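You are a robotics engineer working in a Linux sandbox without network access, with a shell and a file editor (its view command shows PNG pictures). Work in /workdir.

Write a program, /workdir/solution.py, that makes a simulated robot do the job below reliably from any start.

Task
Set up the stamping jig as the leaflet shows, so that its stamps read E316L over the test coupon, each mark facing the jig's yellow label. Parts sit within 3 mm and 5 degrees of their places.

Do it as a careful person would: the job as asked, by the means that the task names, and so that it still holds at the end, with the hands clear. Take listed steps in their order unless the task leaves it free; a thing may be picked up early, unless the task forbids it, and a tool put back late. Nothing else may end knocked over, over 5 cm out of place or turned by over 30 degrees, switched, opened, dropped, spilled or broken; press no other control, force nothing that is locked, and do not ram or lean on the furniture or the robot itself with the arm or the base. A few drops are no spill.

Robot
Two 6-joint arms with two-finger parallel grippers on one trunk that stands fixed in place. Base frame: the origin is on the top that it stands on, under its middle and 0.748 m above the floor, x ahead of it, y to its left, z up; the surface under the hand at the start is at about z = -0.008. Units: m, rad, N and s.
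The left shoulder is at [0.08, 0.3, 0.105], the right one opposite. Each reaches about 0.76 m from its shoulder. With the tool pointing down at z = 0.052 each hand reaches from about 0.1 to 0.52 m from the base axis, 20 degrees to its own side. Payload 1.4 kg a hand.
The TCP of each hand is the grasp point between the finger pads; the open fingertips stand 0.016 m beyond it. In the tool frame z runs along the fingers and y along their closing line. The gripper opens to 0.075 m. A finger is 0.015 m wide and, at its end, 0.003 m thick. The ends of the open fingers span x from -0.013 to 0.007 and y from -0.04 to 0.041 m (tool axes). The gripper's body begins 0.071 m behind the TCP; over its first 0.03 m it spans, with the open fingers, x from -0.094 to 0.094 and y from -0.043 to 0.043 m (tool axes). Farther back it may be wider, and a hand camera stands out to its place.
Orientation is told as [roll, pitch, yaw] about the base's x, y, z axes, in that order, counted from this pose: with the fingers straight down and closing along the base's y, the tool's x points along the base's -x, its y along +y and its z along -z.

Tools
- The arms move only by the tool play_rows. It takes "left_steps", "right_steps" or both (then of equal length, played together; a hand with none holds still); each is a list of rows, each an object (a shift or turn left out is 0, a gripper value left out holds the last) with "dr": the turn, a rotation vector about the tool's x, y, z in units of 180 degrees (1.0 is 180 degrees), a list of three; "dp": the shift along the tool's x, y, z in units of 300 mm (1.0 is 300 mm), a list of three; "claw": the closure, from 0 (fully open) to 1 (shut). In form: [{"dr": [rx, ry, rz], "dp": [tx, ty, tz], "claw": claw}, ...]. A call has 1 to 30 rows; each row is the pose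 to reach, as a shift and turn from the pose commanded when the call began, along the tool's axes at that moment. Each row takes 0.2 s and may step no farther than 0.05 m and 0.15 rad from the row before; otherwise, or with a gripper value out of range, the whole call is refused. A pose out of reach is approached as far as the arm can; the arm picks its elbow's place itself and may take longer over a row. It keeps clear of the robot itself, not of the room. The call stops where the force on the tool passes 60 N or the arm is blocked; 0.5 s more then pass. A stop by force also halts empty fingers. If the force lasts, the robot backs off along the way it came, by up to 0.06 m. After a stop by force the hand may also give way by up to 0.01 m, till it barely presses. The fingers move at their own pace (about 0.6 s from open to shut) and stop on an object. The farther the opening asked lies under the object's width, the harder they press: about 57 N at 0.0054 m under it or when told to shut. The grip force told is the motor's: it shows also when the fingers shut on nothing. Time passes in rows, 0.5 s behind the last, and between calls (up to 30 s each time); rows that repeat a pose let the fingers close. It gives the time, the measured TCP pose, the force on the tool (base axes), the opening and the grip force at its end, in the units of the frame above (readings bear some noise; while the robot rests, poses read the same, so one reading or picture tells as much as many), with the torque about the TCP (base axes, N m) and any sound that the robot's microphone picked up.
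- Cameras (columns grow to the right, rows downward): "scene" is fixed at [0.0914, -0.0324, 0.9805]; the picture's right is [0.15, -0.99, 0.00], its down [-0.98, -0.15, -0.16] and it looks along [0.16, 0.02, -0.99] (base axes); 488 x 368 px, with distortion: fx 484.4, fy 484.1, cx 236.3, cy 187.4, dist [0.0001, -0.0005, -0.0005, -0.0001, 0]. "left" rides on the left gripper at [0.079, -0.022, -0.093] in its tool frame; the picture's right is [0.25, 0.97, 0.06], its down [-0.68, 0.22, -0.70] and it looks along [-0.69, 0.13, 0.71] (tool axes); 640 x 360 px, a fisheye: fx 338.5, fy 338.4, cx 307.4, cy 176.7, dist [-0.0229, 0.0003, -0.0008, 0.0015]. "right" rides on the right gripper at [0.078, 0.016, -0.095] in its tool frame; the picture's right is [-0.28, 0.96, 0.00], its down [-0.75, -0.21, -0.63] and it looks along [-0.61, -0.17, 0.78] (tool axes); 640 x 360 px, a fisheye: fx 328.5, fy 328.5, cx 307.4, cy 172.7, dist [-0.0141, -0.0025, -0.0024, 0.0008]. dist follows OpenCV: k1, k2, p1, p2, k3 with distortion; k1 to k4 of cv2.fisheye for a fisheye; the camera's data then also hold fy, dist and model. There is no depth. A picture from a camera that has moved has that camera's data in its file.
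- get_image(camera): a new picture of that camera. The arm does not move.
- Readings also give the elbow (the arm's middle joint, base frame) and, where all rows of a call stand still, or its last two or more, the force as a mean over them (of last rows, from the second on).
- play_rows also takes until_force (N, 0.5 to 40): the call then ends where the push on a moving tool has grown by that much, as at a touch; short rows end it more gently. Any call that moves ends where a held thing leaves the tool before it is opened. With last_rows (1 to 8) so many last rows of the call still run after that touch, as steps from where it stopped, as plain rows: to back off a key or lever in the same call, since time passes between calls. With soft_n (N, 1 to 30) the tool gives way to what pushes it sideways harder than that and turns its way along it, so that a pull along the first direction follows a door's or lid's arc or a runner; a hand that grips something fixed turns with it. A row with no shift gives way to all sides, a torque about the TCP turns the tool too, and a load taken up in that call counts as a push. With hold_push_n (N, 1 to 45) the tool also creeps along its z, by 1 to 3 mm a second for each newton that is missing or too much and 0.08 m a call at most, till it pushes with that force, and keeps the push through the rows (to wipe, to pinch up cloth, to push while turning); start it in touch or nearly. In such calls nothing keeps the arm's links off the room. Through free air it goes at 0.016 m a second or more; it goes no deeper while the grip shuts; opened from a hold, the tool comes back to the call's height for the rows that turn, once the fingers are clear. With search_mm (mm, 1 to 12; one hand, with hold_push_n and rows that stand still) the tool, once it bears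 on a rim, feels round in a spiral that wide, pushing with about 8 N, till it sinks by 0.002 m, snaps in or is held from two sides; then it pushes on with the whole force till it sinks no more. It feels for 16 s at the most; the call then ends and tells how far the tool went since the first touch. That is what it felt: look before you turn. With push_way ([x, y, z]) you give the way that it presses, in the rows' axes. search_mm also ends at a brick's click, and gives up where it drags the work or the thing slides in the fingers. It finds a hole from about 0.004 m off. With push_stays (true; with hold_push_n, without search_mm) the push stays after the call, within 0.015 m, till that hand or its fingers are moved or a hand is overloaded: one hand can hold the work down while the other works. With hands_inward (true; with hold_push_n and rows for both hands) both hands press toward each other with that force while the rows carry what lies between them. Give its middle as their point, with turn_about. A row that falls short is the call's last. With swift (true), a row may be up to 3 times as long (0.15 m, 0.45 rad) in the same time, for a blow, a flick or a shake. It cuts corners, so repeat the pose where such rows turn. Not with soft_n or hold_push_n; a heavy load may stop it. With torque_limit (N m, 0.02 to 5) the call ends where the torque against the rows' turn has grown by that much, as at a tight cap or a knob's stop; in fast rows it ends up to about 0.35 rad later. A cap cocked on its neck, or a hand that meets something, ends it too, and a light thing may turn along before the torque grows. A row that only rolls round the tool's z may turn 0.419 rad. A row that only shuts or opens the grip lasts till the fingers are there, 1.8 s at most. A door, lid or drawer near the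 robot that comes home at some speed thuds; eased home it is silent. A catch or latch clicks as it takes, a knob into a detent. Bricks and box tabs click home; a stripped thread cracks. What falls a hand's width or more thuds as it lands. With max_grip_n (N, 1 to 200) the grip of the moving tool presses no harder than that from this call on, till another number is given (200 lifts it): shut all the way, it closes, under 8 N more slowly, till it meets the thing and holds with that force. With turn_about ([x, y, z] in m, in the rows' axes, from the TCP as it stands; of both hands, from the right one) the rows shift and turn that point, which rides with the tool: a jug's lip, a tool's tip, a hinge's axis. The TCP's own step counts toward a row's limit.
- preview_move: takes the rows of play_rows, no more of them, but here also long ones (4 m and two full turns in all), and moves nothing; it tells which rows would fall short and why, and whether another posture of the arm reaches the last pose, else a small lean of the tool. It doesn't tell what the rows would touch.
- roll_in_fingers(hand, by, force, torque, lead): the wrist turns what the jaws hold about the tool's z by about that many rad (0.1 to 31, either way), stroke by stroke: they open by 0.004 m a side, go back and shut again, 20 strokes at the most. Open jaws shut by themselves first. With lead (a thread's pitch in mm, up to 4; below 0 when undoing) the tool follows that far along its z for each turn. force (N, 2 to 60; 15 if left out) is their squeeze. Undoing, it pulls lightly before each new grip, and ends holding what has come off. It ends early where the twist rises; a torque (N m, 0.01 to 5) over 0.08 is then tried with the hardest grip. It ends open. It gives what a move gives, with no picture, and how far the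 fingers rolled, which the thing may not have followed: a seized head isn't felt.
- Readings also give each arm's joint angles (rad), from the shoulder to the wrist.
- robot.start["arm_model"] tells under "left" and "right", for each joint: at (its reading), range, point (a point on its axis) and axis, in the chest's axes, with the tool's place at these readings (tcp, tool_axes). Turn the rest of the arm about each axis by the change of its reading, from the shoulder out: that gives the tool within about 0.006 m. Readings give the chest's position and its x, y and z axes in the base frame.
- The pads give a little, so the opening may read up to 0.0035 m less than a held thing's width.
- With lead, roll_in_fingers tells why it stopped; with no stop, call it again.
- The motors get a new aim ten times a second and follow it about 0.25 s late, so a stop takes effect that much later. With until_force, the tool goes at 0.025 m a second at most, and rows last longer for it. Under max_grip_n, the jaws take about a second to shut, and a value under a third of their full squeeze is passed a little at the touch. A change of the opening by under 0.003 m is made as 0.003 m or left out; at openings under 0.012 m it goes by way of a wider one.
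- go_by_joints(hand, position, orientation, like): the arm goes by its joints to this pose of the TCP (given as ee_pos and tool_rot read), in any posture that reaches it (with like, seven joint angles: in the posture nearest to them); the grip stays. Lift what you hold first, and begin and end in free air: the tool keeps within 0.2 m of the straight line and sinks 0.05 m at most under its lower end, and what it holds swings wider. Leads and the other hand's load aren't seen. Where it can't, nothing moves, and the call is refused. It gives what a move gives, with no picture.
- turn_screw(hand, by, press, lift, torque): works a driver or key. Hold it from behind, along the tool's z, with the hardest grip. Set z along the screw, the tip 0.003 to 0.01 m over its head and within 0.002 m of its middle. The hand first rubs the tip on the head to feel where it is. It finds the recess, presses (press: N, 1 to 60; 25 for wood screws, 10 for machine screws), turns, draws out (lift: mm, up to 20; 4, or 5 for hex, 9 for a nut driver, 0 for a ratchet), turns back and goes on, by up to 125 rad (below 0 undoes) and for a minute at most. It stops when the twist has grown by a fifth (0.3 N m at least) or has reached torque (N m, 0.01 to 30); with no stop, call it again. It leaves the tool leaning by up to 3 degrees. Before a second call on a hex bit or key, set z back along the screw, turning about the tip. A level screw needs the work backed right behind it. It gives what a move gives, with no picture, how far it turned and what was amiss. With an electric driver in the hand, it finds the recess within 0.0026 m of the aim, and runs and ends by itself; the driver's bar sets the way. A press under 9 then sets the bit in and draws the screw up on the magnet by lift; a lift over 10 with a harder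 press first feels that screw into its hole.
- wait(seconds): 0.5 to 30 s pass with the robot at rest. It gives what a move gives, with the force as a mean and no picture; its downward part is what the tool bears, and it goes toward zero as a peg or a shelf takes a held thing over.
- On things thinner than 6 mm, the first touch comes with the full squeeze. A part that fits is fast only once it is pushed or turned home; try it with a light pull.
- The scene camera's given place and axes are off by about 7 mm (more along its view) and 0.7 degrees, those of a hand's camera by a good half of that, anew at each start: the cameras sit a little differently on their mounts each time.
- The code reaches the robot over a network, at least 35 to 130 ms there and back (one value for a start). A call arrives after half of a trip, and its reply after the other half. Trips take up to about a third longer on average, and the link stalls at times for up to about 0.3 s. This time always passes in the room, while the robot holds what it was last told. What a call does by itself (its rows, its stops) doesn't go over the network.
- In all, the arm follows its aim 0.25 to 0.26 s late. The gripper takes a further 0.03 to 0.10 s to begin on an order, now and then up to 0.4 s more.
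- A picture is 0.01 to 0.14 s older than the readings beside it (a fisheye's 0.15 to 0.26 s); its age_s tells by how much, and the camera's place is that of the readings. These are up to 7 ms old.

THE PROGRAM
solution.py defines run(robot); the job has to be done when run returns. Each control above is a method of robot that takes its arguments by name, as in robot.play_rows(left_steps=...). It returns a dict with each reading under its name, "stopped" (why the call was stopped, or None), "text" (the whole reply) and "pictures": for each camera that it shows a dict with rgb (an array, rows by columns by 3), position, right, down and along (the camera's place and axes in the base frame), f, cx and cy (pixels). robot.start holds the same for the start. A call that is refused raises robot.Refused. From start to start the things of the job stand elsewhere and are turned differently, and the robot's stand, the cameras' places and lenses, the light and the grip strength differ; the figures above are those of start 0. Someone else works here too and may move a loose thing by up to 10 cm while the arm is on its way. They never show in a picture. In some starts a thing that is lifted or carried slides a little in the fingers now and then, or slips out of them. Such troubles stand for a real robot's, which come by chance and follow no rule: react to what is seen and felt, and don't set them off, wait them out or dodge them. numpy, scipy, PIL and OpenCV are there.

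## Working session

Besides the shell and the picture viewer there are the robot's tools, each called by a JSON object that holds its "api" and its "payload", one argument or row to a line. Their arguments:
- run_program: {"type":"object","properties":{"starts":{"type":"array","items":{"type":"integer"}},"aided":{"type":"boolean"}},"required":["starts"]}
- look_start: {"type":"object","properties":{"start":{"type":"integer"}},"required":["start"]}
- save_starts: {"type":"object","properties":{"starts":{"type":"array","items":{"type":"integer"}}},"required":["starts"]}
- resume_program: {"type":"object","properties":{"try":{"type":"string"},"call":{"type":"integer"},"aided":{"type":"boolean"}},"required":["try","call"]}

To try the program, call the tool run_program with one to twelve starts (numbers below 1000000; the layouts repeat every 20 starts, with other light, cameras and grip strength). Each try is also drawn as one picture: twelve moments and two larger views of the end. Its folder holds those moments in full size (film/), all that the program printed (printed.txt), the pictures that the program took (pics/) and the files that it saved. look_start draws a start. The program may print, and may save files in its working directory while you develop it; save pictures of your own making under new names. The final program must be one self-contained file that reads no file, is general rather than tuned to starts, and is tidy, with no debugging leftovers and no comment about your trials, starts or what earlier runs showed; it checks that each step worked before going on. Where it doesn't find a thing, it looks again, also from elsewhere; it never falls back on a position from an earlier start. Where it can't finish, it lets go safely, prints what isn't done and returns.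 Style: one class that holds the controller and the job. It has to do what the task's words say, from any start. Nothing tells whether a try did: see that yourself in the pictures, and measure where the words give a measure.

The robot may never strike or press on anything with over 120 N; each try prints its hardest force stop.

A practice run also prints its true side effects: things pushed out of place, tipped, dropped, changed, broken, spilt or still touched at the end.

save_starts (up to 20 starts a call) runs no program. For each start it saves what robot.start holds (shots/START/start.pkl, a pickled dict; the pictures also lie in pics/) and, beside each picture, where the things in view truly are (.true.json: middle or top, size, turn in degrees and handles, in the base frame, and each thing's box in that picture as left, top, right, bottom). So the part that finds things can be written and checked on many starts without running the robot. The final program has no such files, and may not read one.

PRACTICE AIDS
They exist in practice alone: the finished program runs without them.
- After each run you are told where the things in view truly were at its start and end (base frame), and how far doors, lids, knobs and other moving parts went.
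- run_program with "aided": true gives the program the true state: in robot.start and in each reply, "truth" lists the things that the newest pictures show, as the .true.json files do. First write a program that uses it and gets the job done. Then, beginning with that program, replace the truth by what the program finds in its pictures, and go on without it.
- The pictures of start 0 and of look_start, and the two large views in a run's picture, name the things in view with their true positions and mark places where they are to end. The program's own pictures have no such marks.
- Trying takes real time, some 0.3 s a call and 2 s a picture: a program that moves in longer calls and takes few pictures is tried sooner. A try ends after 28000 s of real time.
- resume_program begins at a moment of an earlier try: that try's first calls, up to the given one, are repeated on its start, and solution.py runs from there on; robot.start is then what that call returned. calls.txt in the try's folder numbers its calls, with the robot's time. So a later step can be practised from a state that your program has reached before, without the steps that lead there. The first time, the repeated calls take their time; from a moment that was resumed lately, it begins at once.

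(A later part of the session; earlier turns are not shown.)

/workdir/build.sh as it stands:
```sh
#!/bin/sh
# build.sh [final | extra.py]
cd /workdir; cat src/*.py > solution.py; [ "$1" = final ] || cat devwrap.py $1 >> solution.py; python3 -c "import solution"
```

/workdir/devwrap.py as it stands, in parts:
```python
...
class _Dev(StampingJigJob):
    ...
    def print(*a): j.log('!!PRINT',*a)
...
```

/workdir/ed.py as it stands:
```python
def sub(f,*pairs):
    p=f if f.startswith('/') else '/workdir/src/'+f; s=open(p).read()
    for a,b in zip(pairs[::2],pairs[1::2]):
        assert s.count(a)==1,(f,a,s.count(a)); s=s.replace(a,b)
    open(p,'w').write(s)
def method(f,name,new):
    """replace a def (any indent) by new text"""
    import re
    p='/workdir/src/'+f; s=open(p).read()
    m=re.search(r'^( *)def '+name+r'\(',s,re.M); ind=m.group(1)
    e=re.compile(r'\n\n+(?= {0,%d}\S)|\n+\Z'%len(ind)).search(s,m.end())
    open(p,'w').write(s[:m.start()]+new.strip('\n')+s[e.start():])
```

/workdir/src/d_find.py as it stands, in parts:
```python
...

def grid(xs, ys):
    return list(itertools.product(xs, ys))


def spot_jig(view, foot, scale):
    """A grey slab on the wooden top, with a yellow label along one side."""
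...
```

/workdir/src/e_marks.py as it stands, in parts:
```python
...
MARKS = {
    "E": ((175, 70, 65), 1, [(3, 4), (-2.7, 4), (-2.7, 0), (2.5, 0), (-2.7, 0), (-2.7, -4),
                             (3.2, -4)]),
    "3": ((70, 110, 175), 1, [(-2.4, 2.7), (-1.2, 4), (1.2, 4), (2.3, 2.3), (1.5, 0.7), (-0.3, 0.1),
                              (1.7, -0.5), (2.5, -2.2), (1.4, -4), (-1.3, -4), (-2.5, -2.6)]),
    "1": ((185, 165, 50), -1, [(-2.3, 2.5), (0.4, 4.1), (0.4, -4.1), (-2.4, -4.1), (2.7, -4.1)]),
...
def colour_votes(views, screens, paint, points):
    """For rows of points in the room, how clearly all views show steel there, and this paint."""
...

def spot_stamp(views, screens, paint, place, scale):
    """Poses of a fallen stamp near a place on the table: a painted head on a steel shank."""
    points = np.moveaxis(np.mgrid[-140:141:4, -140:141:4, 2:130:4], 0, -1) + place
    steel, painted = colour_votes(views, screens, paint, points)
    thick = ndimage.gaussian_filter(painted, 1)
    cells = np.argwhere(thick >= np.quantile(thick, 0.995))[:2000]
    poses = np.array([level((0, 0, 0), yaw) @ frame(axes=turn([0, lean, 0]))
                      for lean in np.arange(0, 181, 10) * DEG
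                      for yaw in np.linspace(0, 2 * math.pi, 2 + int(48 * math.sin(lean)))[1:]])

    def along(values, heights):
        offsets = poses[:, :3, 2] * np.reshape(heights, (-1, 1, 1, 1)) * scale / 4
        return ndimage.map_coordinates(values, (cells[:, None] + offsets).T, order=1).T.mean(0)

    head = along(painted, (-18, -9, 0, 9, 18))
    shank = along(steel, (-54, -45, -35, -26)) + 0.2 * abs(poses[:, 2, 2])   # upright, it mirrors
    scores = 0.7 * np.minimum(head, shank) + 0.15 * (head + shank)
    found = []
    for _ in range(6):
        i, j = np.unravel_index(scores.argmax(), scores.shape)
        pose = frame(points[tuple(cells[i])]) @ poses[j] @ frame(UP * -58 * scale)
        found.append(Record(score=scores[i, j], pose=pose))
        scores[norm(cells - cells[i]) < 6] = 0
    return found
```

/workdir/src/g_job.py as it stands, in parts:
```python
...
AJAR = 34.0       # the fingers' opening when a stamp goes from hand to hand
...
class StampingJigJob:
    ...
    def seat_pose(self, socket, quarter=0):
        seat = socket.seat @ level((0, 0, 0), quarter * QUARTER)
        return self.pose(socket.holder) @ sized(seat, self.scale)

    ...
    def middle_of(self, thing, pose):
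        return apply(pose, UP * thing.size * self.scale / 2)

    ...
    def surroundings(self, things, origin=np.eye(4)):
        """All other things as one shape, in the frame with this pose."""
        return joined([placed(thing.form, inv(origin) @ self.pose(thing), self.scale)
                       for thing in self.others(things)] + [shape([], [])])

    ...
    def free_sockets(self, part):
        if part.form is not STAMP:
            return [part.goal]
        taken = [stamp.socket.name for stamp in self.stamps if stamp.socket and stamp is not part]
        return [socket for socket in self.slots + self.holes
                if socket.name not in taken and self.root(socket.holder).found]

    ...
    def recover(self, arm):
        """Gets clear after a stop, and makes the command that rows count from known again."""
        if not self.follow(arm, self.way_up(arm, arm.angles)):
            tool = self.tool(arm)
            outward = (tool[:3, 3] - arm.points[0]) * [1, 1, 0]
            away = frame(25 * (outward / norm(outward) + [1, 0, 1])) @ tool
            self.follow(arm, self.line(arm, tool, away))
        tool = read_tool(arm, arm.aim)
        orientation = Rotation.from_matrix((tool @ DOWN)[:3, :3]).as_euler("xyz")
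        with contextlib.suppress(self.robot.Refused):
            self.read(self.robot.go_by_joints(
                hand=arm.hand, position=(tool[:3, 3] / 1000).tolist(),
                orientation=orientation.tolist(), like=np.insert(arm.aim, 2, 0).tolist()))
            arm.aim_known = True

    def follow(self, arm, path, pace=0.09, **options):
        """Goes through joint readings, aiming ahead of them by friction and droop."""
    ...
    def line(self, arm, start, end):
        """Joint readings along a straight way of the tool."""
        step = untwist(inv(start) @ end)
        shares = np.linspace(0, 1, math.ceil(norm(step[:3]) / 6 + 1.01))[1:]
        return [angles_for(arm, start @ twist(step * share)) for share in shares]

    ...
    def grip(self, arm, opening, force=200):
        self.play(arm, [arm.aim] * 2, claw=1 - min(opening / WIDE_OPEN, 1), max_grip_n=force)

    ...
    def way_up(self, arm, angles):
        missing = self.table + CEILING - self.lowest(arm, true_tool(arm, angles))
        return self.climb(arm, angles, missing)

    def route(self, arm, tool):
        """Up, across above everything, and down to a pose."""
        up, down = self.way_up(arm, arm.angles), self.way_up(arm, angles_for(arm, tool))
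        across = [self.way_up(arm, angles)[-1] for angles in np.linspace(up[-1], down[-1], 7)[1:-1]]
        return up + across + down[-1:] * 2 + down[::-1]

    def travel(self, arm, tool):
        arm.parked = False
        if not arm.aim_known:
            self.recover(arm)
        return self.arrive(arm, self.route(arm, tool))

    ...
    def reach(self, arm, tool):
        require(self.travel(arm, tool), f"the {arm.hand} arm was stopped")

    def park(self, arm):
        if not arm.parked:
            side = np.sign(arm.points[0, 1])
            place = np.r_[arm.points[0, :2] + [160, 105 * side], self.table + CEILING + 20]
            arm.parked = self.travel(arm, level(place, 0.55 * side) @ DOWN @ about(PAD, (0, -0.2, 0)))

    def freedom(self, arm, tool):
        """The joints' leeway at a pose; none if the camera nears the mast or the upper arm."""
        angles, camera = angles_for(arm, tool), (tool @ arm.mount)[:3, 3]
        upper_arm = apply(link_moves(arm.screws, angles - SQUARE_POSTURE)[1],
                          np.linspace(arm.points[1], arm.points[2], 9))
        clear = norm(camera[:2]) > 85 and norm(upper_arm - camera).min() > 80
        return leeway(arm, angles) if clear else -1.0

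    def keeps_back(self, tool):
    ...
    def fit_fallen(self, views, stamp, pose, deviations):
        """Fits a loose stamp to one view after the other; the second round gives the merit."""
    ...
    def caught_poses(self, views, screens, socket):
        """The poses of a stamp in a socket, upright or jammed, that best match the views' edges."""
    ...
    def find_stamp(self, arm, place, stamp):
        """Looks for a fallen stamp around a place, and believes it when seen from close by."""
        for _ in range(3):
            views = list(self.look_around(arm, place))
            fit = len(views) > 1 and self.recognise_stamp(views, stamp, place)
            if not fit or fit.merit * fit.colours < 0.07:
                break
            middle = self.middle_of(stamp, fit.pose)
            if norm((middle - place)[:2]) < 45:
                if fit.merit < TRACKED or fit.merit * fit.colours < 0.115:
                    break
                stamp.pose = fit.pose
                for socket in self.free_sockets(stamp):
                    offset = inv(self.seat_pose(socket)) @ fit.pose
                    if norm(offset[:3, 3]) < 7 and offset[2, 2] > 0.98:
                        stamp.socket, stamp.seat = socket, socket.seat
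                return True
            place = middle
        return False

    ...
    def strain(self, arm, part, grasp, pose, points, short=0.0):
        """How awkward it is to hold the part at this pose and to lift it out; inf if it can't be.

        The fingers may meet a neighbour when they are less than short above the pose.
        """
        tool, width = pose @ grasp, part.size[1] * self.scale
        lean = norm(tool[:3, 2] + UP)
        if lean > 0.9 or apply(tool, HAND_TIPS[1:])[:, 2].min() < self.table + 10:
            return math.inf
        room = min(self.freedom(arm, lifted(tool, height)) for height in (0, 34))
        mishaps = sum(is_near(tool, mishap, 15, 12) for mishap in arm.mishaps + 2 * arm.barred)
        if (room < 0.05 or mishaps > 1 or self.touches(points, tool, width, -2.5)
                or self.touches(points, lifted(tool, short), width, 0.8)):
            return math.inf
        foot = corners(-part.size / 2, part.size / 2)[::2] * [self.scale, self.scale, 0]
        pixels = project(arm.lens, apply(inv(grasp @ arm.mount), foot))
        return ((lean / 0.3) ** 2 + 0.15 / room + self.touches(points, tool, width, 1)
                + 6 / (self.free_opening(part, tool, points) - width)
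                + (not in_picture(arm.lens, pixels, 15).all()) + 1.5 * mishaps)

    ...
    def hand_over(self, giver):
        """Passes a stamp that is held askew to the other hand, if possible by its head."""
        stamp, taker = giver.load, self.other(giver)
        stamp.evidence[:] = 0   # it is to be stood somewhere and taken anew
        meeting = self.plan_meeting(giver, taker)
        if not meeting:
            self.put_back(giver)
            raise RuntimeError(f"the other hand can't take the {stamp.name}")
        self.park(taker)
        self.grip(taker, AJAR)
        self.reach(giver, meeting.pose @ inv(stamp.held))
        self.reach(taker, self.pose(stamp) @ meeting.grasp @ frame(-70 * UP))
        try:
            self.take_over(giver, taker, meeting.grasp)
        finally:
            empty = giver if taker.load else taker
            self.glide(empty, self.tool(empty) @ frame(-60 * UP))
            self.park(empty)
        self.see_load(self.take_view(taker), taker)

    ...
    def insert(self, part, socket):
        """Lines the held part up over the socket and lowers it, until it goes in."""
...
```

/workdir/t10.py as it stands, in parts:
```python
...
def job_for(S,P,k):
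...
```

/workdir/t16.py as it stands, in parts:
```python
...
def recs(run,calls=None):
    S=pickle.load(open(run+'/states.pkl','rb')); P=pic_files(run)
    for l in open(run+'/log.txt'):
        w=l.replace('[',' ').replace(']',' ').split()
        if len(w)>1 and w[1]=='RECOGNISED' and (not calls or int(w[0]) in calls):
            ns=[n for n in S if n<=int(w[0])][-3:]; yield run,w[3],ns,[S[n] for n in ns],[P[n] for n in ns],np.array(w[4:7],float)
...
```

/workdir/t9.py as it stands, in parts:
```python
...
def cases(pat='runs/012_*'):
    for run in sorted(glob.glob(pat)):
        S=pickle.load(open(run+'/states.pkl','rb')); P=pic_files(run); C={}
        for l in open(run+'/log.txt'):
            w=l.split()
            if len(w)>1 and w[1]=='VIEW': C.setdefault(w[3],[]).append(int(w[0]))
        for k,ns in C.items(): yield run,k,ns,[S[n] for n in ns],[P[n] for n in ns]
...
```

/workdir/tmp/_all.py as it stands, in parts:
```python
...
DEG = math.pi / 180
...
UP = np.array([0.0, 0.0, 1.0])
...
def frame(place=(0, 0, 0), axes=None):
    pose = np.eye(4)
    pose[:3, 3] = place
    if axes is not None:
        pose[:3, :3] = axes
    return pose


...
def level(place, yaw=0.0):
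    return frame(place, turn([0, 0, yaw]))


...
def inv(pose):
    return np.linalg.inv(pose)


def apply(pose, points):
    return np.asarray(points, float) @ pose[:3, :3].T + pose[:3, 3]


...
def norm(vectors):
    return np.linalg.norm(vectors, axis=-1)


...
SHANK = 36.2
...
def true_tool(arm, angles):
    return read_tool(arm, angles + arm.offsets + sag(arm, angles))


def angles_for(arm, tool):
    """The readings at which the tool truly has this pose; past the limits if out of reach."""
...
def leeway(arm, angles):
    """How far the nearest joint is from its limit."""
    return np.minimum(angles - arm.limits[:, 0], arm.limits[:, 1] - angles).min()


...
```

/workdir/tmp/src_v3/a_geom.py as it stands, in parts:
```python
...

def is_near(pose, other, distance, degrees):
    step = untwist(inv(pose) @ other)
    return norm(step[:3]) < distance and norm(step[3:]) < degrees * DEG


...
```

```bash
cd /workdir && cat devwrap.py x_slip.py ed.py ev.sh lg.sh
```

```text
# ======== practice logging (not part of the final program)
import pickle as _pk, time as _tm, traceback as _tb, builtins as _b
np.set_printoptions(suppress=True, linewidth=220, precision=1)
MAXCALLS=750
class _Dev(StampingJigJob):
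    def __init__(s, robot):
        s.f=open('log.txt','w'); s.n=0; s.depth=0; s.fits=[]; s.nv=None; s.t0=_tm.process_time(); s.truth={}; s.scores=[]; s.quiet=False; s.states={}; s.plays=[]
        outer=s
        class P:
            start=robot.start; Refused=robot.Refused
            def __getattr__(p,k):
                def call(**kw):
                    if outer.n>=MAXCALLS: raise SystemExit('call cap')
                    try: r=_hook(outer,robot,k,kw)
                    except robot.Refused as e: outer.log('!!REFUSED',k,e); raise
                    outer.n+=1
                    if r.get('stopped') or 'as far as' in r['text']: outer.log('!!STOP',k,(r['stopped'] or r['text'][r['text'].find('as far as'):].split('\n')[0]).replace('\n',' | ')[:200])
                    for l in r['text'].split('\n'):
                        if 'sound' in l or 'heard' in l: outer.log('!!SOUND',l)
                    for t in r.get('truth') or []: outer.truth[t['name']]=t
                    if 'clock' in r: outer.last=r
                    return r
                return call
        super().__init__(P())
    def log(s,*a): _b.print(f'{s.n:4d}'+' '*(1+s.depth),*a,file=s.f,flush=True)
    def take_picture(s,c):
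        p=super().take_picture(c); s.nv=f'{s.n:03d}_{c}'; p['id']=s.nv; return p
    def take_view(s,arm):
        v=super().take_view(arm); s.states[s.n]=dict(camera=v.camera,screens=v.screens,hand=v.hand,table=s.table,scale=s.scale,truth=dict(s.truth),
            things=[(t.name,s.root(t).found,s.pose(t) if s.root(t).pose is not None else None,t.socket and t.socket.name,t.seat,t.mark) for t in s.things]); return v
    def fit(s,view,things,pose,prior,least=TRACKED,**k):
        f=super().fit(view,things,pose,prior,-9,**k)
        s.scores.append(round(float(f.score),2) if f else None)
        if f: s.fits.append((view.picture['id'],things[0].name,[(t.name,s.pose_in(things[0],t)) for t in things],s.scale,f.seen,f.score,inv(view.camera)@pose,s.screens(view,things).astype('f4'),view.camera))
        if k.get('tries')==6: s.log('other hand',f and (round(float(f.score),2),s.d(pose,f.pose),np.percentile(top_face(view,f.seen,s.scale)[7:-7,7:-7].mean(2),(5,90))))
        return f if f and f.score>least else None
    def d(s,a,b):
        e=untwist(inv(a)@b); return np.r_[e[:3],e[3:]/DEG]
    def see_loose(s,view,thing,*a,**k):
        b=thing.pose; s.scores=[]; s.quiet=True
        try: super().see_loose(view,thing,*a,**k)
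        finally: s.quiet=False; s.log('see' if thing.found else '!!see',thing.name,s.scores[0],s.scores[1:] and max(x or 0 for x in s.scores[1:]) or '',s.d(b,thing.pose))
    def see_seated(s,view,thing,maybe_high=False):
        s.scores=[]; r=super().see_seated(view,thing,maybe_high)
        if 'from' not in thing.name: s.log('seat' if r else '?seat',thing.name,*s.scores,s.d(thing.socket.seat,thing.seat),'CHECK' if maybe_high else '')
        return r
    def see_load(s,view,arm,**k):
        p=arm.load; b=p.held; s.scores=[]; r=super().see_load(view,arm,**k); s.log('load' if r else '?load',s.scores,s.d(np.eye(4),p.held@inv(b)),'foot',(p.held-b)[:3,3],'open',round(arm.opening,1)); return r
    def recognise(s,view,thing,**k):
        if s.quiet: return super().recognise(view,thing,**k)
        s.scores=[]; f=super().recognise(view,thing,**k); s.log('recognise',thing.name,s.scores,f and s.d(np.eye(4),f.pose)); return f
    def settle(s,arm,goal,carried,tol):
        n=s.n; b=s.d(goal,s.tool(arm)@carried); r=super().settle(arm,goal,carried,tol); s.log('settle',r,s.n-n,b,'->',s.d(goal,s.tool(arm)@carried),'droop',(arm.droop*1000).round(),(arm.friction*1000).round()); return r
    def insert(s,part,socket): s.sock=socket; return super().insert(part,socket)
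    def lower(s,arm,h):
        if h==20: return super().lower(arm,h)
        p=arm.load; g=s.seat_pose(s.sock); b=s.d(g,s.pose(p)); super().lower(arm,h); e=s.d(g,s.pose(p))
        s.log('LOWER','in' if e[2]<.4*s.sock.depth else 'BLOCKED',p.name,b,'->',e,'F',s.last[arm.hand+'_contact_force'][2])
    def turn_in_row(s,st):
        s.quiet=True
        try: return super().turn_in_row(st)
        finally: s.quiet=False
    def fit_fallen(s,views,st,pose,dev):
        f=super().fit_fallen(views,st,pose,dev)
        if len(views)==1: s.log('fallen',dev[0],round(float(f.merit),2),s.d(pose,f.pose))
        return f
    cands=[]
    def recognise_stamp(s,views,st,place):
        f=super().recognise_stamp(views,st,place)
        f and s.log('RECOGNISED',st.name,place,round(float(f.colours),2),round(float(f.merit),2),apply(f.pose,UP*40*s.scale),f.pose[:3,2]*10,f.pose[2,1].round(2)); return f
    def plan_rescue(s,st):
        m=super().plan_rescue(st); s.quiet or s.log('rescue',m and (m.arm.hand,round(float(m.cost),1),m.grasp[2])); return m
    def plan_meeting(s,*a):
        m=super().plan_meeting(*a); s.log('meeting',m and (round(float(m.merit),2),m.grasp[2],m.pose[:3,3])); return m
    def plan(s,part,**a):
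        t=_tm.process_time(); m=super().plan(part,**a)
        if not s.quiet: s.log('plan',part.name,m and (m.arm.hand,round(float(m.cost),1),m.socket.name,int(m.quarter),'tilt',round(math.asin(m.grasp[2,0])/DEG),'k',round(yaw_of(m.grasp@DOWN)/QUARTER)),round(_tm.process_time()-t,1))
        return m
    def survey(s,arm,*a):
        r=super().survey(arm,*a); s.log('calib',round(s.table,1),round(s.scale,3),arm.offsets/DEG); return r
    def finish_log(s):
        for t in s.stamps:
            if t.mark is not None: e=t.evidence/max(t.evidence.max(),1e-9); s.log(t.name,t.socket and t.socket.name,(e[t.mark]*100).round(),round(np.delete(e,t.mark,0).max(),2))
        s.log('cpu',round(_tm.process_time()-s.t0)); _pk.dump(s.fits,open('fits.pkl','wb')); _pk.dump(s.states,open('states.pkl','wb'))
def _wrap(name):
    def m(s,*a,**k):
        s.log(name.upper(),*[x.name for x in a if hasattr(x,'name')]); s.depth+=1
        try: return getattr(StampingJigJob,name)(s,*a,**k)
        finally: s.depth-=1
    if hasattr(StampingJigJob,name): setattr(_Dev,name,m)
for _n in('pick','put','locate','check_seat','put_back','find_stamp','hand_over','take_over','inspect'): _wrap(_n)
def _main(j): j.run()
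def _hook(j,robot,k,kw): return getattr(robot,k)(**kw)
def run(robot):
    global print
    j=_Dev(robot)
    def print(*a): j.log('!!PRINT',*a)
    try: _main(j)
    except Exception as e: j.log(_tb.format_exc()); _b.print('CRASH',repr(e))
    finally: j.finish_log()
MAXCALLS=1100
_done=set(); _rng=None; _want=None
def _hook(j,robot,k,kw):
    global _rng,_want
    for arm in getattr(j,'arms',[]):
        rows=k=='play_rows' and kw.get(arm.hand+'_steps')
        if rows and arm.load and len(rows)>12:
            if _rng is None:
                _rng=np.random.default_rng(int(j.jig.pose[0,3]*100)); _want={'test coupon','guide bar'}|{'stamp '+c for c in _rng.choice(list('E316L'),2,replace=False)}
            if arm.load.name in _want-_done and j.pose(arm.load)[2,3]>arm.load.pose[2,3]+15:
                _done.add(arm.load.name); n=int(_rng.integers(4,min(len(rows)-3,24)))
                rows=rows[:n]+[{**r,'claw':max(0,.8-arm.opening/75)} for r in rows[n:n+3]]+[{**rows[n+2],'claw':1}]*3
                j.log('!!FORCED SLIP',arm.load.name,n); return {**robot.play_rows(**{arm.hand+'_steps':rows}),'stopped':'left the tool'}
    return getattr(robot,k)(**kw)
def sub(f,*pairs):
    p=f if f.startswith('/') else '/workdir/src/'+f; s=open(p).read()
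    for a,b in zip(pairs[::2],pairs[1::2]):
        assert s.count(a)==1,(f,a,s.count(a)); s=s.replace(a,b)
    open(p,'w').write(s)
def method(f,name,new):
    """replace a def (any indent) by new text"""
    import re
    p='/workdir/src/'+f; s=open(p).read()
    m=re.search(r'^( *)def '+name+r'\(',s,re.M); ind=m.group(1)
    e=re.compile(r'\n\n+(?= {0,%d}\S)|\n+\Z'%len(ind)).search(s,m.end())
    open(p,'w').write(s[:m.start()]+new.strip('\n')+s[e.start():])
#!/bin/sh
# ev.sh run [from to]: events only, on few lines
/workdir/lg.sh $1 ${2:-0} ${3:-99999} '!!\|BLOCK\|PICK\|PUT\|HAND_\|LOCATE\|INSPECT\|Error' | grep -v '!!see' | sed 's/!!PRINT Trying again: the/!/; s/LOWER BLOCKED.*/blk/; s/stopped in //; s/; the commanded.*//; s/ has slipped out of the fingers//; s/!!STOP play_rows/STOP/' | cut -c1-110 | tr '\n' '|' | cut -c1-${4:-2600}; echo
#!/bin/sh
# lg.sh run from to [pattern]
awk -v a=$2 -v b=$3 '$1>=a && $1<=b' /workdir/runs/$1/log.txt | grep "${4:-.}" | sed 's/  */ /g; s/\[ /[/g; s/ \]/]/g; s/-0\. /0 /g; s/0\. /0 /g; s/test //; s/guide //; s/stamp //' | cut -c1-150
```

```bash
cd /workdir && cat t18.py t19.py t16.py; cat lib.py | head -50; ls runs | tail -20; ls tmp | head -50
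```

```text
from t16 import *
def one(a):
    run,k,ns,S,P=a[:5]
    j,views,st=job_for(S,P,k); c=np.array(S[-1]['truth'][COL[k]+' stamp']['centre'])*1000
    if 'start1' in run[-6:] and k=='1': c=np.array([52,-160,9.])
    place=a[5] if a[5:] else np.r_[st.pose[:2,3],j.table]; F=[]; ff=j.fit_fallen
    def rec(*x): f=ff(*x); f.sock=x[3][0]==2; F.append(f); return f
    j.fit_fallen=rec; g=j.recognise_stamp(views,st,place); sc=[j.screens(v,[st]) for v in views]
    loc=np.array(list(itertools.product((-3,3),(-3,3),(6,14,22,30,43,51,59,67,75))))
    pts=np.array([apply(f.pose,loc*j.scale) for f in F]); steel,paint=colour_votes(views,sc,MARKS[k][0],pts)
    faces=j.surroundings([st]).solids
    return [dict(run=run,n=ns[-1],k=k,d=norm((c-place)[:2]),off=norm((j.middle_of(st,f.pose)-place)[:2]),err=norm(j.middle_of(st,f.pose)-c),merit=f.merit,sock=f.sock,steel=s.reshape(4,9),paint=p.reshape(4,9),pose=f.pose,table=j.table,scale=j.scale,faces=faces,old=g.colours if g and np.allclose(g.pose,f.pose) else 0) for f,s,p in zip(F,steel,paint)]
if __name__=='__main__':
    A=list(cases())+list(recs('runs/015_start2'))+list(recs('runs/015_start5'))+list(recs('runs/016_start18',(256,393,509,528,542,558,565)))+[r for r in recs('runs/019_start1') if r[2][-1]<920]+list(recs('runs/019_start7',(230,402,411,421)))
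    pickle.dump(Pool(2).map(one,A),open('tmp/cands.pkl','wb'))
from lib import *
C=pickle.load(open('tmp/cands.pkl','rb'))
def feat(c):
    head=c['paint'][:,4:].mean(); shank=c['steel'][:,:4].mean()+.2*abs(c['pose'][2,2])
    ax=apply(c['pose'],np.outer(np.arange(4,80,6),UP)*c['scale'])
    def clr(p): return np.minimum((c['faces']@np.c_[p,np.ones(len(p))].T).max(1).min(0),p[:,2]-c['table']).min()
    c.update(head=head,shank=shank,clear=clr(ax),low=ax[:,2].min()-c['table'])
    c['col']=head if c['sock'] else .7*min(head,shank)+.15*(head+shank)
    c['sc']=c['col']*c['merit']
def fmt(c): return '-' if not c else f"{'S' if c['sock'] else ' '}{c['sc']:.2f} h{c['head']:.2f} s{c['shank']:.2f} m{c['merit']:.2f} c{c['clear']:.0f} o{c['off']:.0f}"
for L in C:
    for c in L: feat(c)
    key=lambda c:(c['merit']-.12)*c['col']
    t=max([c for c in L if c['err']<14],key=key,default=None); f=max([c for c in L if c['err']>=25 and (c['sock'] or c['clear']>0)],key=key,default=None)
    if t or f and f['sc']>.065 or L[0]['d']<110: print(L[0]['run'][5:8]+L[0]['run'][14:],L[0]['n'],L[0]['k'],int(L[0]['d']),fmt(t),'|',fmt(f) if f and f['sc']>.05 else '')
from t10 import *
from multiprocessing import Pool
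def recs(run,calls=None):
    S=pickle.load(open(run+'/states.pkl','rb')); P=pic_files(run)
    for l in open(run+'/log.txt'):
        w=l.replace('[',' ').replace(']',' ').split()
        if len(w)>1 and w[1]=='RECOGNISED' and (not calls or int(w[0]) in calls):
            ns=[n for n in S if n<=int(w[0])][-3:]; yield run,w[3],ns,[S[n] for n in ns],[P[n] for n in ns],np.array(w[4:7],float)
def one(a):
    run,k,ns,S,P=a[:5]
    j,views,st=job_for(S,P,k); c=np.array(S[-1]['truth'][COL[k]+' stamp']['centre'])*1000
    t0=time.process_time(); place=a[5] if a[5:] else np.r_[st.pose[:2,3],j.table]; g=j.recognise_stamp(views,st,place)
    return f"{run[5:]} {ns[-1]} {k} d{norm((c-place)[:2]):.0f}: {g.colours:.2f} {g.merit:.2f} {(apply(g.pose,UP*40*j.scale)-c).round()} {np.degrees(np.arcsin(g.pose[2,1:3])).round()} {time.process_time()-t0:.0f}s"
if __name__=='__main__':
    for l in Pool(2).imap(one,list(cases())+list(recs('runs/015_start2',(108,115,136,143,159,165,253,259)))+list(recs('runs/015_start5'))): print(l)
import glob,pickle,time,sys
_src=''.join(open(f).read() for f in sorted(glob.glob('/workdir/src/*.py')))
open('/workdir/tmp/_all.py','w').write(_src)
exec(compile(_src,'/workdir/tmp/_all.py','exec'))
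from tr import truth, start as load_start
np.set_printoptions(suppress=True,linewidth=200,precision=2)
def tp(t): c=np.array(t['centre'])*1000; return level([c[0],c[1],t['foot_top_z'][0]*1000],t['yaw']*DEG)
import json
def pic_files(run):
    n=[int(l.split()[0]) for l in open(run+'/calls.txt') if 'get_image' in l]
    f=sorted([x for x in glob.glob(run+'/pics/*.png') if '/000_' not in x],key=lambda x:int(x.split('/')[-1].split('_')[0]))
    return dict(zip(n[::-1],f[::-1]))
def load_pic(f):
    p=json.load(open(f[:-4]+'.json')); p['rgb']=cv2.imread(f)[...,::-1].copy(); return p
def form(n): return {'jig':JIG,'stamp block':BLOCK,'test coupon':COUPON,'guide bar':BAR}.get(n,STAMP)
012_start0
012_start12
012_start2
012_start5
013_start2
013_start5
014_start2
014_start5
015_start2
015_start5
016_start0
016_start18
016_start3
016_start5
017_start18
018_start0
019_start1
019_start4
019_start7
019_start8
_all.py
a.png
b.png
blocks.pkl
c.png
cands.pkl
e.py
fits.pkl
m0.png
m1.png
meantops.npy
mounts.pkl
p1.txt
p2.txt
q.py
s0.png
src_v1
src_v2
src_v3
tops.pkl
```

```bash
cd /workdir && cp -r src tmp/src_v4 && cat > tmp/e.py <<'EOF'
import sys; sys.path.insert(0,'/workdir')
from ed import *
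sub('e_marks.py',
'''    head = along(painted, (-18, -9, 0, 9, 18))
    shank = along(steel, (-54, -45, -35, -26)) + 0.2 * abs(poses[:, 2, 2])   # upright, it mirrors
    scores = 0.7 * np.minimum(head, shank) + 0.15 * (head + shank)
    found = []
''','''    scores = two_tone(along(painted, (-18, -9, 0, 9, 18)), along(steel, (-54, -45, -35, -26)), poses)
    found = []
''',
'''        pose = frame(points[tuple(cells[i])]) @ poses[j] @ frame(UP * -58 * scale)
        found.append(Record(score=scores[i, j], pose=pose))
''','''        found.append(frame(points[tuple(cells[i])]) @ poses[j] @ frame(UP * -58 * scale))
''',
'''def spot_stamp(''','''def two_tone(head, shank, poses):
    """One score for the votes on a stamp's head and shank; an upright shank mirrors the wood."""
    shank = shank + 0.2 * abs(poses[:, 2, 2])
    return 0.7 * np.minimum(head, shank) + 0.15 * (head + shank)


def spot_stamp(''')
method('g_job.py','recognise_stamp','''
    def clearance(self, stamp, pose):
        """How near the axis of a stamp at this pose comes to the table or to any other thing."""
        axis = pose @ np.array([(0, 0, z * self.scale, 1) for z in range(4, 80, 6)]).T
        gaps = (self.surroundings([stamp]).solids @ axis).max(1)
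        return gaps.min(initial=axis[2].min() - self.table)

    def recognise_stamp(self, views, stamp, place):
        """The stamp's likeliest pose near a place: in a free socket, lying or leaning."""
        screens = [self.screens(view, [stamp]) for view in views]
        paint = list(MARKS.values())[stamp.mark][0]
        fits = [self.fit_fallen(views, stamp, pose, (2, (3, 3, 4)))
                for socket in self.free_sockets(stamp)
                if norm(self.seat_pose(socket)[:2, 3] - place[:2]) < 80
                for pose in self.caught_poses(views, screens, socket)]
        caught = len(fits)
        for pose in spot_stamp(views, screens, paint, np.r_[place[:2], self.table], self.scale):
            rolls, play = ((0, 30, -30), 6) if abs(pose[2, 2]) > 0.25 else ((0,), 1)
            fits += [self.fit_fallen(views, stamp, pose @ level((0, 0, 0), roll * DEG),
                                     (3, (6, 6, play))) for roll in rolls]
        poses = np.array([fit.pose for fit in fits])
        core = np.array(list(itertools.product((6, 14, 22, 30, 43, 51, 59, 67, 75), (-3, 3), (-3, 3))))
        steel, painted = colour_votes(views, screens, paint,
                                      np.array([apply(pose, core * self.scale) for pose in poses]))
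        heads, shanks = painted[:, core[:, 2] > SHANK].mean(1), steel[:, core[:, 2] < SHANK].mean(1)
        for number, (fit, colours) in enumerate(zip(fits, two_tone(heads, shanks, poses))):
            resting = np.interp(self.clearance(stamp, fit.pose), (-3, 1, 10, 16), (0, 1, 1, 0.6))
            fit.colours = heads[number] if number < caught else colours * resting
        return max(fits, key=lambda fit: (fit.merit - 0.12) * fit.colours)
''')
sub('g_job.py','fit.merit * fit.colours < 0.115','fit.merit * fit.colours < 0.1')
EOF
python3 tmp/e.py && cat > t20.py <<'EOF'
from t16 import *
def one(a):
    run,k,ns,S,P=a[:5]
    j,views,st=job_for(S,P,k); c=np.array(S[-1]['truth'][COL[k]+' stamp']['centre'])*1000
    if 'start1' in run[-6:] and k=='1': c=np.array([52,-160,9.])
    place=a[5] if a[5:] else np.r_[st.pose[:2,3],j.table]; g=j.recognise_stamp(views,st,place); m=j.middle_of(st,g.pose)
    return run[5:8]+run[14:],ns[-1],k,int(norm((c-place)[:2])),round(g.colours*g.merit,2),round(g.merit,2),'err',int(norm(m-c)),'off',int(norm((m-place)[:2]))
if __name__=='__main__':
    A=list(cases())+list(recs('runs/015_start2'))+list(recs('runs/015_start5'))+list(recs('runs/016_start18',(256,393,509,528,542,558,565)))+[r for r in recs('runs/019_start1') if r[2][-1]<920]+list(recs('runs/019_start7',(230,402,411,421)))
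    for r in Pool(2).map(one,A):
        if r[3]<120 or r[4]>.06: print(*r)
EOF
time python3 t20.py
```

```text
0120 82 3 60 nan 0.37 err 7 off 54
0120 104 E 45 nan 0.15 err 75 off 44
0120 126 L 94 nan 0.41 err 8 off 94
0120 149 6 88 nan 0.1 err 152 off 69
0120 172 1 39 nan 0.1 err 95 off 66
01212 82 6 72 nan 0.33 err 3 off 69
01212 105 1 42 nan 0.31 err 4 off 38
01212 126 E 72 nan 0.23 err 6 off 66
01212 148 L 97 nan 0.1 err 149 off 48
01212 171 3 102 nan 0.1 err 128 off 74
0122 80 3 61 nan 0.47 err 4 off 58
0122 103 6 48 nan 0.38 err 5 off 47
0122 126 E 68 nan 0.1 err 141 off 71
0122 171 L 95 nan 0.1 err 104 off 31
0125 81 L 91 nan 0.35 err 9 off 88
0125 127 E 116 nan 0.1 err 175 off 67
0125 149 1 109 nan 0.19 err 150 off 76
0125 170 6 111 nan 0.1 err 83 off 54
0152 108 1 9 nan 0.14 err 21 off 5
0152 115 1 63 nan 0.1 err 19 off 54
0152 122 1 82 nan 0.2 err 11 off 89
0152 195 1 9 nan 0.15 err 21 off 3
0152 202 1 63 nan 0.1 err 20 off 52
0152 216 1 82 nan 0.19 err 13 off 89
0152 223 1 60 nan 0.1 err 20 off 54
0152 295 1 9 nan 0.16 err 22 off 5
0152 302 1 63 nan 0.1 err 20 off 52
0152 309 1 82 nan 0.2 err 12 off 89
0152 374 1 63 nan 0.1 err 20 off 52
0152 406 1 82 nan 0.19 err 13 off 92
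0155 73 L 51 nan 0.1 err 55 off 4
01618 256 L 8 nan 0.36 err 5 off 6
01618 393 E 85 nan 0.29 err 10 off 94
01618 509 E 74 nan 0.4 err 10 off 83
0191 324 1 96 nan 0.14 err 181 off 106
0191 540 1 96 nan 0.1 err 206 off 110
0191 562 1 13 nan 0.33 err 4 off 17
0191 772 3 74 nan 0.1 err 139 off 64
0191 781 3 5 nan 0.1 err 70 off 69
0191 846 6 4 nan 0.1 err 50 off 45
0191 905 3 33 nan 0.1 err 70 off 32
0191 917 3 32 nan 0.1 err 70 off 33
0197 230 L 4 nan 0.35 err 4 off 0
0197 402 E 3 nan 0.1 err 63 off 66
0197 411 E 111 nan 0.1 err 63 off 51/workdir/tmp/_all.py:1422: RuntimeWarning: Mean of empty slice.
  heads, shanks = painted[:, core[:, 2] > SHANK].mean(1), steel[:, core[:, 2] < SHANK].mean(1)
numpy/_core/_methods.py:136: RuntimeWarning: invalid value encountered in divide
  ret = um.true_divide(
/workdir/tmp/_all.py:1422: RuntimeWarning: Mean of empty slice.
  heads, shanks = painted[:, core[:, 2] > SHANK].mean(1), steel[:, core[:, 2] < SHANK].mean(1)
numpy/_core/_methods.py:136: RuntimeWarning: invalid value encountered in divide
  ret = um.true_divide(

real	4m13.518s
user	7m51.951s
sys	0m7.490s
```

```bash
cd /workdir && cat > tmp/e.py <<'EOF'
import sys; sys.path.insert(0,'/workdir')
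from ed import *
sub('g_job.py','''        core = np.array(list(itertools.product((6, 14, 22, 30, 43, 51, 59, 67, 75), (-3, 3), (-3, 3))))
''','''        core = np.array(grid((-3, 3), (-3, 3), (6, 14, 22, 30, 43, 51, 59, 67, 75)))
''')
sub('d_find.py','''def grid(xs, ys):
    return list(itertools.product(xs, ys))


''','')
sub('a_geom.py','''def is_near(''','''def grid(*values):
    return list(itertools.product(*values))


def is_near(''')
EOF
python3 tmp/e.py && time python3 t20.py
```

```text
0120 82 3 60 0.27 0.37 err 7 off 54
0120 104 E 45 0.11 0.25 err 8 off 41
0120 126 L 94 0.21 0.41 err 8 off 94
0120 149 6 88 0.23 0.33 err 5 off 87
0120 172 1 39 0.19 0.28 err 7 off 33
01212 82 6 72 0.27 0.33 err 3 off 69
01212 105 1 42 0.18 0.31 err 4 off 38
01212 126 E 72 0.11 0.24 err 6 off 66
01212 148 L 97 0.13 0.29 err 10 off 88
01212 171 3 102 0.05 0.2 err 29 off 111
0122 80 3 61 0.18 0.47 err 4 off 58
0122 103 6 48 0.17 0.38 err 5 off 47
0122 126 E 68 0.15 0.37 err 4 off 68
0122 171 L 95 0.05 0.2 err 246 off 136
0125 81 L 91 0.23 0.35 err 9 off 88
0125 104 3 140 0.19 0.39 err 7 off 137
0125 127 E 116 0.09 0.3 err 9 off 110
0125 149 1 109 0.11 0.28 err 22 off 109
0125 170 6 111 0.27 0.38 err 9 off 106
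0152 108 1 9 0.2 0.41 err 4 off 8
0152 115 1 63 0.16 0.41 err 4 off 62
0152 122 1 82 0.04 0.15 err 47 off 124
0152 136 1 182 0.08 0.29 err 241 off 78
0152 195 1 9 0.21 0.43 err 4 off 9
0152 202 1 63 0.16 0.41 err 4 off 63
0152 216 1 82 0.0 0.19 err 13 off 89
0152 223 1 60 0.15 0.46 err 4 off 55
0152 295 1 9 0.2 0.43 err 4 off 8
0152 302 1 63 0.17 0.43 err 4 off 63
0152 309 1 82 0.0 0.2 err 12 off 89
0152 374 1 63 0.18 0.43 err 4 off 63
0152 397 1 467 0.07 0.29 err 399 off 70
0152 406 1 82 0.0 0.19 err 13 off 92
0155 73 L 51 0.18 0.33 err 12 off 38
01618 256 L 8 0.26 0.36 err 5 off 6
01618 393 E 85 0.13 0.29 err 10 off 94
01618 509 E 74 0.23 0.4 err 10 off 83
0191 324 1 96 0.07 0.23 err 183 off 106
0191 344 1 215 0.07 0.18 err 201 off 67
0191 438 1 241 0.08 0.27 err 221 off 49
0191 540 1 96 0.04 0.22 err 193 off 114
0191 550 1 170 0.09 0.32 err 26 off 162
0191 562 1 13 0.2 0.33 err 4 off 17
0191 772 3 74 0.26 0.45 err 8 off 78
0191 781 3 5 0.26 0.5 err 5 off 1
0191 846 6 4 0.24 0.5 err 3 off 4
0191 905 3 33 0.2 0.41 err 5 off 39
0191 917 3 32 0.2 0.42 err 5 off 37
0197 230 L 4 0.25 0.35 err 4 off 0
0197 402 E 3 0.13 0.41 err 2 off 1
0197 411 E 111 0.02 0.14 err 75 off 76
real	4m17.234s
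user	7m56.906s
sys	0m7.230s
```

```bash
cd /workdir && ./lg.sh 019_start1 560 700 | cut -c1-140 | head -70; grep -c . runs/016_start0/calls.txt; tail -2 runs/016_start0/calls.txt | cut -c1-200
```

```text
 562 RECOGNISED 1 [65.2 -158.3 36.6] 0.63 0.33 [47.3 -159. 10.] [6.7 -7.4 -0.6] 0.03
 562 plan 1 None 0.0
 562 rescue ('left', 1.2, array([-1. , 0 , 0.3, 23.7]))
 565 plan 1 None 0.0
 565 rescue ('left', 2.8, array([-0.9, 0 , 0.5, 34.4]))
 566 plan 1 None 0.0
 566 rescue ('right', 1.1, array([1. , 0 , 0.3, 9.2]))
 567 plan 1 None 0.0
 567 rescue ('right', 3.2, array([0.9, 0 , 0.5, 19.9]))
 568 plan 1 None 0.0
 568 rescue ('left', 1.3, array([-1. , 0 , 0.3, 52.7]))
 569 plan 1 None 0.0
 569 rescue ('left', 2.8, array([-0.9, 0 , 0.5, 5.4]))
 570 PICK 1
 575 fallen 2 0.3 [-3.3 -1.1 0.5 -0.6 -0.4 0.7]
 579 fallen 2 0.27 [-1.5 -2. -0.5 -1. -0.1 0.9]
 581 settle True 2 [-2.8 1.5 -3.4 1.3 -0.4 0.4] -> [-1.9 -0.9 -2.6 0.6 -0.7 -0.2] droop [-4. 1. 3. 1. 0 1.] [6. 13. 9. 10 10 5.]
 583 fallen 2 0.36 [-0.9 -1.6 -1.4 0.4 0.3 -1.4]
 584 settle True 1 [-1.6 1. -1. -1.3 -0.5 0.2] -> [-0.3 -0.3 -0.3 -0.1 1. -0.] droop [-3. 2. 2. 1. 0 -1.] [6. 13. 9. 9. 10 5.]
 587 load [0.19, 0.28] [-1.5 -0.1 2.7 -0.2 -1.9 -0.5] foot [-1.8 -0.2 3.1] open 11.5
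 587 plan 1 None 0.0
 587 rescue None
 587 plan 1 None 0.0
 587 rescue None
 587 HAND_OVER
 587 meeting (-1.19, array([-0.2, 0 , -1. , 81.7]), array([290.1, 32.2, 203.6]))
 589 !!STOP play_rows as far as the arm can: row 17 (row 17: the arm would meet the other arm; short by 0.009 m and 0.0 rad)
 589 !!PRINT Trying again: the left arm was stopped.
 589 plan 1 None 0.0
 589 rescue None
 589 HAND_OVER
 589 meeting (-1.19, array([-0.2, 0 , -1. , 81.7]), array([290.1, 32.2, 203.6]))
 591 !!STOP play_rows as far as the arm can: row 3 (row 3: the arm would meet the other arm; short by 0.004 m and 0.017 rad)
 592 !!STOP play_rows as far as the arm can: row 2 (row 2: the arm would meet the other arm; short by 0.006 m and 0.017 rad)
 594 !!STOP play_rows as far as the arm can: row 1 (row 1: the arm would meet the other arm; short by 0.004 m and 0.017 rad)
 594 !!PRINT Trying again: the left arm was stopped.
 594 plan 1 None 0.0
 594 rescue None
 594 HAND_OVER
 594 meeting (-1.19, array([-0.2, 0 , -1. , 81.7]), array([290.1, 32.2, 203.6]))
 596 !!STOP play_rows as far as the arm can: row 4 (row 4: the arm would meet the other arm; short by 0.006 m and 0.017 rad)
 597 !!STOP play_rows as far as the arm can: row 2 (row 2: the arm would meet the other arm; short by 0.005 m and 0.017 rad)
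 599 !!STOP play_rows as far as the arm can: row 3 (row 3: the arm would meet the other arm; short by 0.007 m and 0.0 rad)
 599 !!PRINT Trying again: the left arm was stopped.
 599 plan 1 None 0.0
 599 rescue None
 599 HAND_OVER
 599 meeting (-1.19, array([-0.2, 0 , -1. , 81.7]), array([290.1, 32.2, 203.6]))
 601 !!STOP play_rows as far as the arm can: row 4 (row 4: the arm would meet the other arm; short by 0.007 m and 0.017 rad)
 602 !!STOP play_rows as far as the arm can: row 2 (row 2: the arm would meet the other arm; short by 0.006 m and 0.017 rad)
 604 !!STOP play_rows as far as the arm can: row 2 (row 2: the arm would meet the other arm; short by 0.003 m and 0.0 rad)
 604 !!PRINT Trying again: the left arm was stopped.
 604 plan 1 None 0.0
 604 rescue None
 604 HAND_OVER
 604 meeting (-1.19, array([-0.2, 0 , -1. , 81.7]), array([290.1, 32.2, 203.6]))
 606 !!STOP play_rows as far as the arm can: row 5 (row 5: the arm would meet the other arm; short by 0.008 m and 0.017 rad)
 607 !!STOP play_rows as far as the arm can: row 2 (row 2: the arm would meet the other arm; short by 0.005 m and 0.017 rad)
 609 !!STOP play_rows as far as the arm can: row 1 (row 1: the arm would meet the other arm; short by 0.004 m and 0.017 rad)
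 609 !!PRINT Trying again: the left arm was stopped.
 609 plan 1 None 0.0
 609 rescue None
 609 HAND_OVER
 609 meeting (-1.19, array([-0.2, 0 , -1. , 81.7]), array([290.1, 32.2, 203.6]))
 611 !!STOP play_rows as far as the arm can: row 5 (row 5: the arm would meet the other arm; short by 0.008 m and 0.017 rad)
 612 !!STOP play_rows as far as the arm can: row 2 (row 2: the arm would meet the other arm; short by 0.006 m and 0.017 rad)
 614 !!STOP play_rows as far as the arm can: row 2 (row 2: the arm would meet the other arm; short by 0.005 m and 0.0 rad)
 614 !!PRINT Trying again: the left arm was stopped.
 614 plan 1 None 0.0
 614 rescue None
351
350 766.9 s play_rows
351 770.7 s play_rows
```

```bash
cd /workdir && cat > tmp/e.py <<'EOF'
import sys; sys.path.insert(0,'/workdir')
from ed import *
sub('g_job.py','place[:2]) < 80','place[:2]) < 110',
'''        if not self.follow(arm, self.way_up(arm, arm.angles)):
            tool = self.tool(arm)
            outward = (tool[:3, 3] - arm.points[0]) * [1, 1, 0]
            away = frame(25 * (outward / norm(outward) + [1, 0, 1])) @ tool
            self.follow(arm, self.line(arm, tool, away))
''','''        if not self.follow(arm, self.way_up(arm, arm.angles)):
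            for aside in (0, 40, -40):
                tool = self.tool(arm)
                if self.follow(arm, self.line(arm, tool, frame((40, aside, 10)) @ tool)):
                    break
''',
'''    def route(self, arm, tool):
        """Up, across above everything, and down to a pose."""
        up, down = self.way_up(arm, arm.angles), self.way_up(arm, angles_for(arm, tool))
''','''    def way_out(self, arm, angles):
        """Up above everything and, from between the shoulders, forward."""
        path = self.way_up(arm, angles)
        tool = true_tool(arm, path[-1])
        if tool[0, 3] < 140 and abs(tool[1, 3]) < abs(arm.points[0, 1]):
            forward = self.line(arm, tool, frame((160 - tool[0, 3], 0, 0)) @ tool)[::3]
            path.extend(itertools.takewhile(lambda angles: leeway(arm, angles) > 0.04, forward))
        return path

    def route(self, arm, tool):
        """Up, across above everything, and down to a pose."""
        up, down = self.way_out(arm, arm.angles), self.way_out(arm, angles_for(arm, tool))
''',
'''        clear = norm(camera[:2]) > 85 and norm(upper_arm - camera).min() > 80
        return leeway(arm, angles) if clear else -1.0
''','''        clear = (norm(camera[:2]) > 85 and norm(upper_arm - camera).min() > 80
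                 and not any(is_near(tool, barred, 15, 12) for barred in arm.barred))
        return leeway(arm, angles) if clear else -1.0
''',
'''"""The joints' leeway at a pose; none if the camera nears the mast or the upper arm."""''',
'''"""The joints' leeway at a pose; none where the mast or the arm itself is in the way."""''',
'arm.mishaps + 2 * arm.barred','arm.mishaps',
'''        self.park(taker)
        self.grip(taker, AJAR)
        self.reach(giver, meeting.pose @ inv(stamp.held))
        self.reach(taker, self.pose(stamp) @ meeting.grasp @ frame(-70 * UP))
''','''        self.park(taker)
        self.grip(taker, AJAR)
        for arm, grasp in ((giver, inv(stamp.held)), (taker, meeting.grasp @ frame(-70 * UP))):
            if not self.travel(arm, meeting.pose @ grasp):
                arm.barred.append(meeting.pose @ grasp)
                raise RuntimeError(f"the {arm.hand} arm was stopped")
''')
EOF
python3 tmp/e.py && cat t15.py && ./lg.sh 019_start4 0 1200 | grep -n -i "bar" | head -30
```

```text
from tplan import *
for s in map(int,sys.argv[1:]):
    j=setup(s); P=tp(truth(s)['leaflet'])
    if P[0,1]<0: P=P@HALF_TURN
    hc=hand_corners(38); pts=np.linspace(hc[:,:,None],hc[:,None],4).reshape(-1,3)
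    def gap(T):
        if T is None: return -999
        q=apply(inv(P)@T,pts); return int(np.max([(-96+.51*q[:,2]-q[:,1])*.89,abs(q[:,0])-210,q[:,2]-265],0).min())
    def around(arm,p,sw):
        b=math.atan2(p[1]-arm.points[0,1],p[0]-arm.points[0,0]); return [gap(j.look_pose(arm,p,b+x*DEG,[])) for x in sw]
    L,R=j.arms; look=around(L,j.top_of(j.jig),(-70,-20,30,80))+around(R,j.top_of(j.jig),(-70,0,70))+around(R,j.top_of(j.block),(-70,0,70))+around(L,j.top_of(j.bar),(-40,0,40)); gr=[]
    for parts in ([j.coupon],[j.bar],[x for x in j.stamps if x.goal]):
        for _ in range(14):
            w=[p for p in parts if not j.is_in_place(p)]
            if not w: break
            p=min(w,key=j.turn_in_row); m=j.plan(p); T=j.pose(p)@m.grasp
            gr+=[gap(T),gap(j.seat_pose(m.socket,m.quarter)@m.grasp)]; look.append(gap(j.look_pose(m.arm,j.top_of(p),yaw_of(T@DOWN),[])))
            p.socket,p.seat=m.socket,m.socket.seat; p.evidence=np.roll(p.evidence,m.quarter,1)
    j=setup(s); worst=min(gap(j.pose(st)@h.grasp) for st in j.stamps for h in j.holds(st,j.grasps(st),j.obstacles(st)) if h.cost<3)
    print(s,'look',look,'grasp',min(gr),'any',worst,end=' | ')
20: 56 LOCATE bar
21: 62 recognise bar [0.55, 0.55, 0.17, 0.25, 0.42, 0.39] [342.7 231.1 15.4 -1. -0.9 101.4]
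22: 65 recognise bar [0.62, 0.62, 0.44, 0.34, 0.09, 0.44, 0.44] [342.2 231.2 15.6 -0.5 -1.8 102.1]
74: 143 plan bar ('left', 3.9, 'pins', 2, 'tilt', -5, 'k', 2) 0.1
75: 144 PICK bar
76: 148 see bar 0.53 0.53 [0.5 0.4 0.5 0.3 -0.1 -0.2]
77: 152 see bar 0.5 0.51 [-0.7 -1.7 1.9 1.4 0 -0.1]
79: 156 see bar 0.47 [-1.5 -0.3 1. 0.1 -0.1 0.]
82: 159 plan bar ('left', 2.2, 'pins', 2, 'tilt', -5, 'k', -2) 0.0
83: 160 PUT bar pins
84: 162 !!FORCED SLIP bar 5
87: 163 !!PRINT Trying again: the bar has slipped out of the fingers.
88: 163 LOCATE bar
89: 169 recognise bar [0.16, 0.04, 0.11, 0.1, 0.23, 0.23, 0.22] None
90: 172 recognise bar [0.13, 0.12, 0.08, 0.12, 0.25, 0.27, 0.21] [347. 561.7 31.4 -1. 1.1 -87.2]
91: 176 recognise bar [0.14, 0.14, 0.13, 0.2, 0.12, 0.16, 0.15] None
92: 181 recognise bar [0.22, 0.26, 0.27, 0.14, 0.14, 0.28, 0.27] [271.3 113.5 -4. -4.3 -1.9 -171.3]
93: 184 recognise bar [0.26, 0.25, 0.22, 0.28, 0.14, 0.25, 0.27] [273.5 88.8 -5.4 -10.1 -7. -169.1]
94: 187 recognise bar [0.31, 0.28, 0.28, 0.08, 0.06, 0.3, 0.29] [263.6 80.6 -18.7 -1. -6.5 -169.6]
95: 190 recognise bar [0.34, 0.19, 0.18, 0.15, 0.22, 0.34, 0.31] [277.7 79.2 -20.7 0.1 -4.3 -169.]
96: 193 recognise bar [0.19, 0.1, 0.28, 0.15, 0.21, 0.34, 0.3] [319.3 157.3 -12.4 -24.9 7. -170.5]
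97: 196 recognise bar [0.19, 0.27, 0.16, 0.06, 0.03, 0.28, 0.27] [268.1 107.7 -9.5 1.1 16.4 -166.4]
98: 200 recognise bar [None, 0.2, 0.17, 0.17, 0.18, 0.17, 0.2] None
99: 203 recognise bar [None, 0.17, 0.19, 0.18, 0.14] None
100: 209 recognise bar [0.33, 0.16, 0.24, 0.18, 0.2, 0.31, 0.3] [277.9 114.2 -15.6 0.3 10.5 -169.3]
101: 212 recognise bar [0.28, 0.27, 0.15, 0.22, 0.07, 0.27, 0.32] [260.6 109.4 -15.3 -1.9 6.6 -168.4]
102: 215 recognise bar [0.29, 0.1, 0.03, 0.03, 0.24, 0.31, 0.3] [292.3 96.9 -6.4 -18.1 3.1 -168.2]
103: 218 recognise bar [0.31, 0.26, 0.25, 0.24, 0.08, 0.29, 0.29] [266.4 112. -18.7 -1.2 4.9 -168.7]
104: 221 recognise bar [0.33, 0.28, 0.2, 0.1, 0.28, 0.3, 0.29] [261.8 111.2 -19.1 1.8 8.5 -170.]
105: 221 plan bar ('right', 3.5, 'pins', 2, 'tilt', 0, 'k', 2) 0.1
```

```bash
cd /workdir && sed -i 's/^MAXCALLS=750/MAXCALLS=1000/' devwrap.py && ./build.sh
```

```text
(no output)
```

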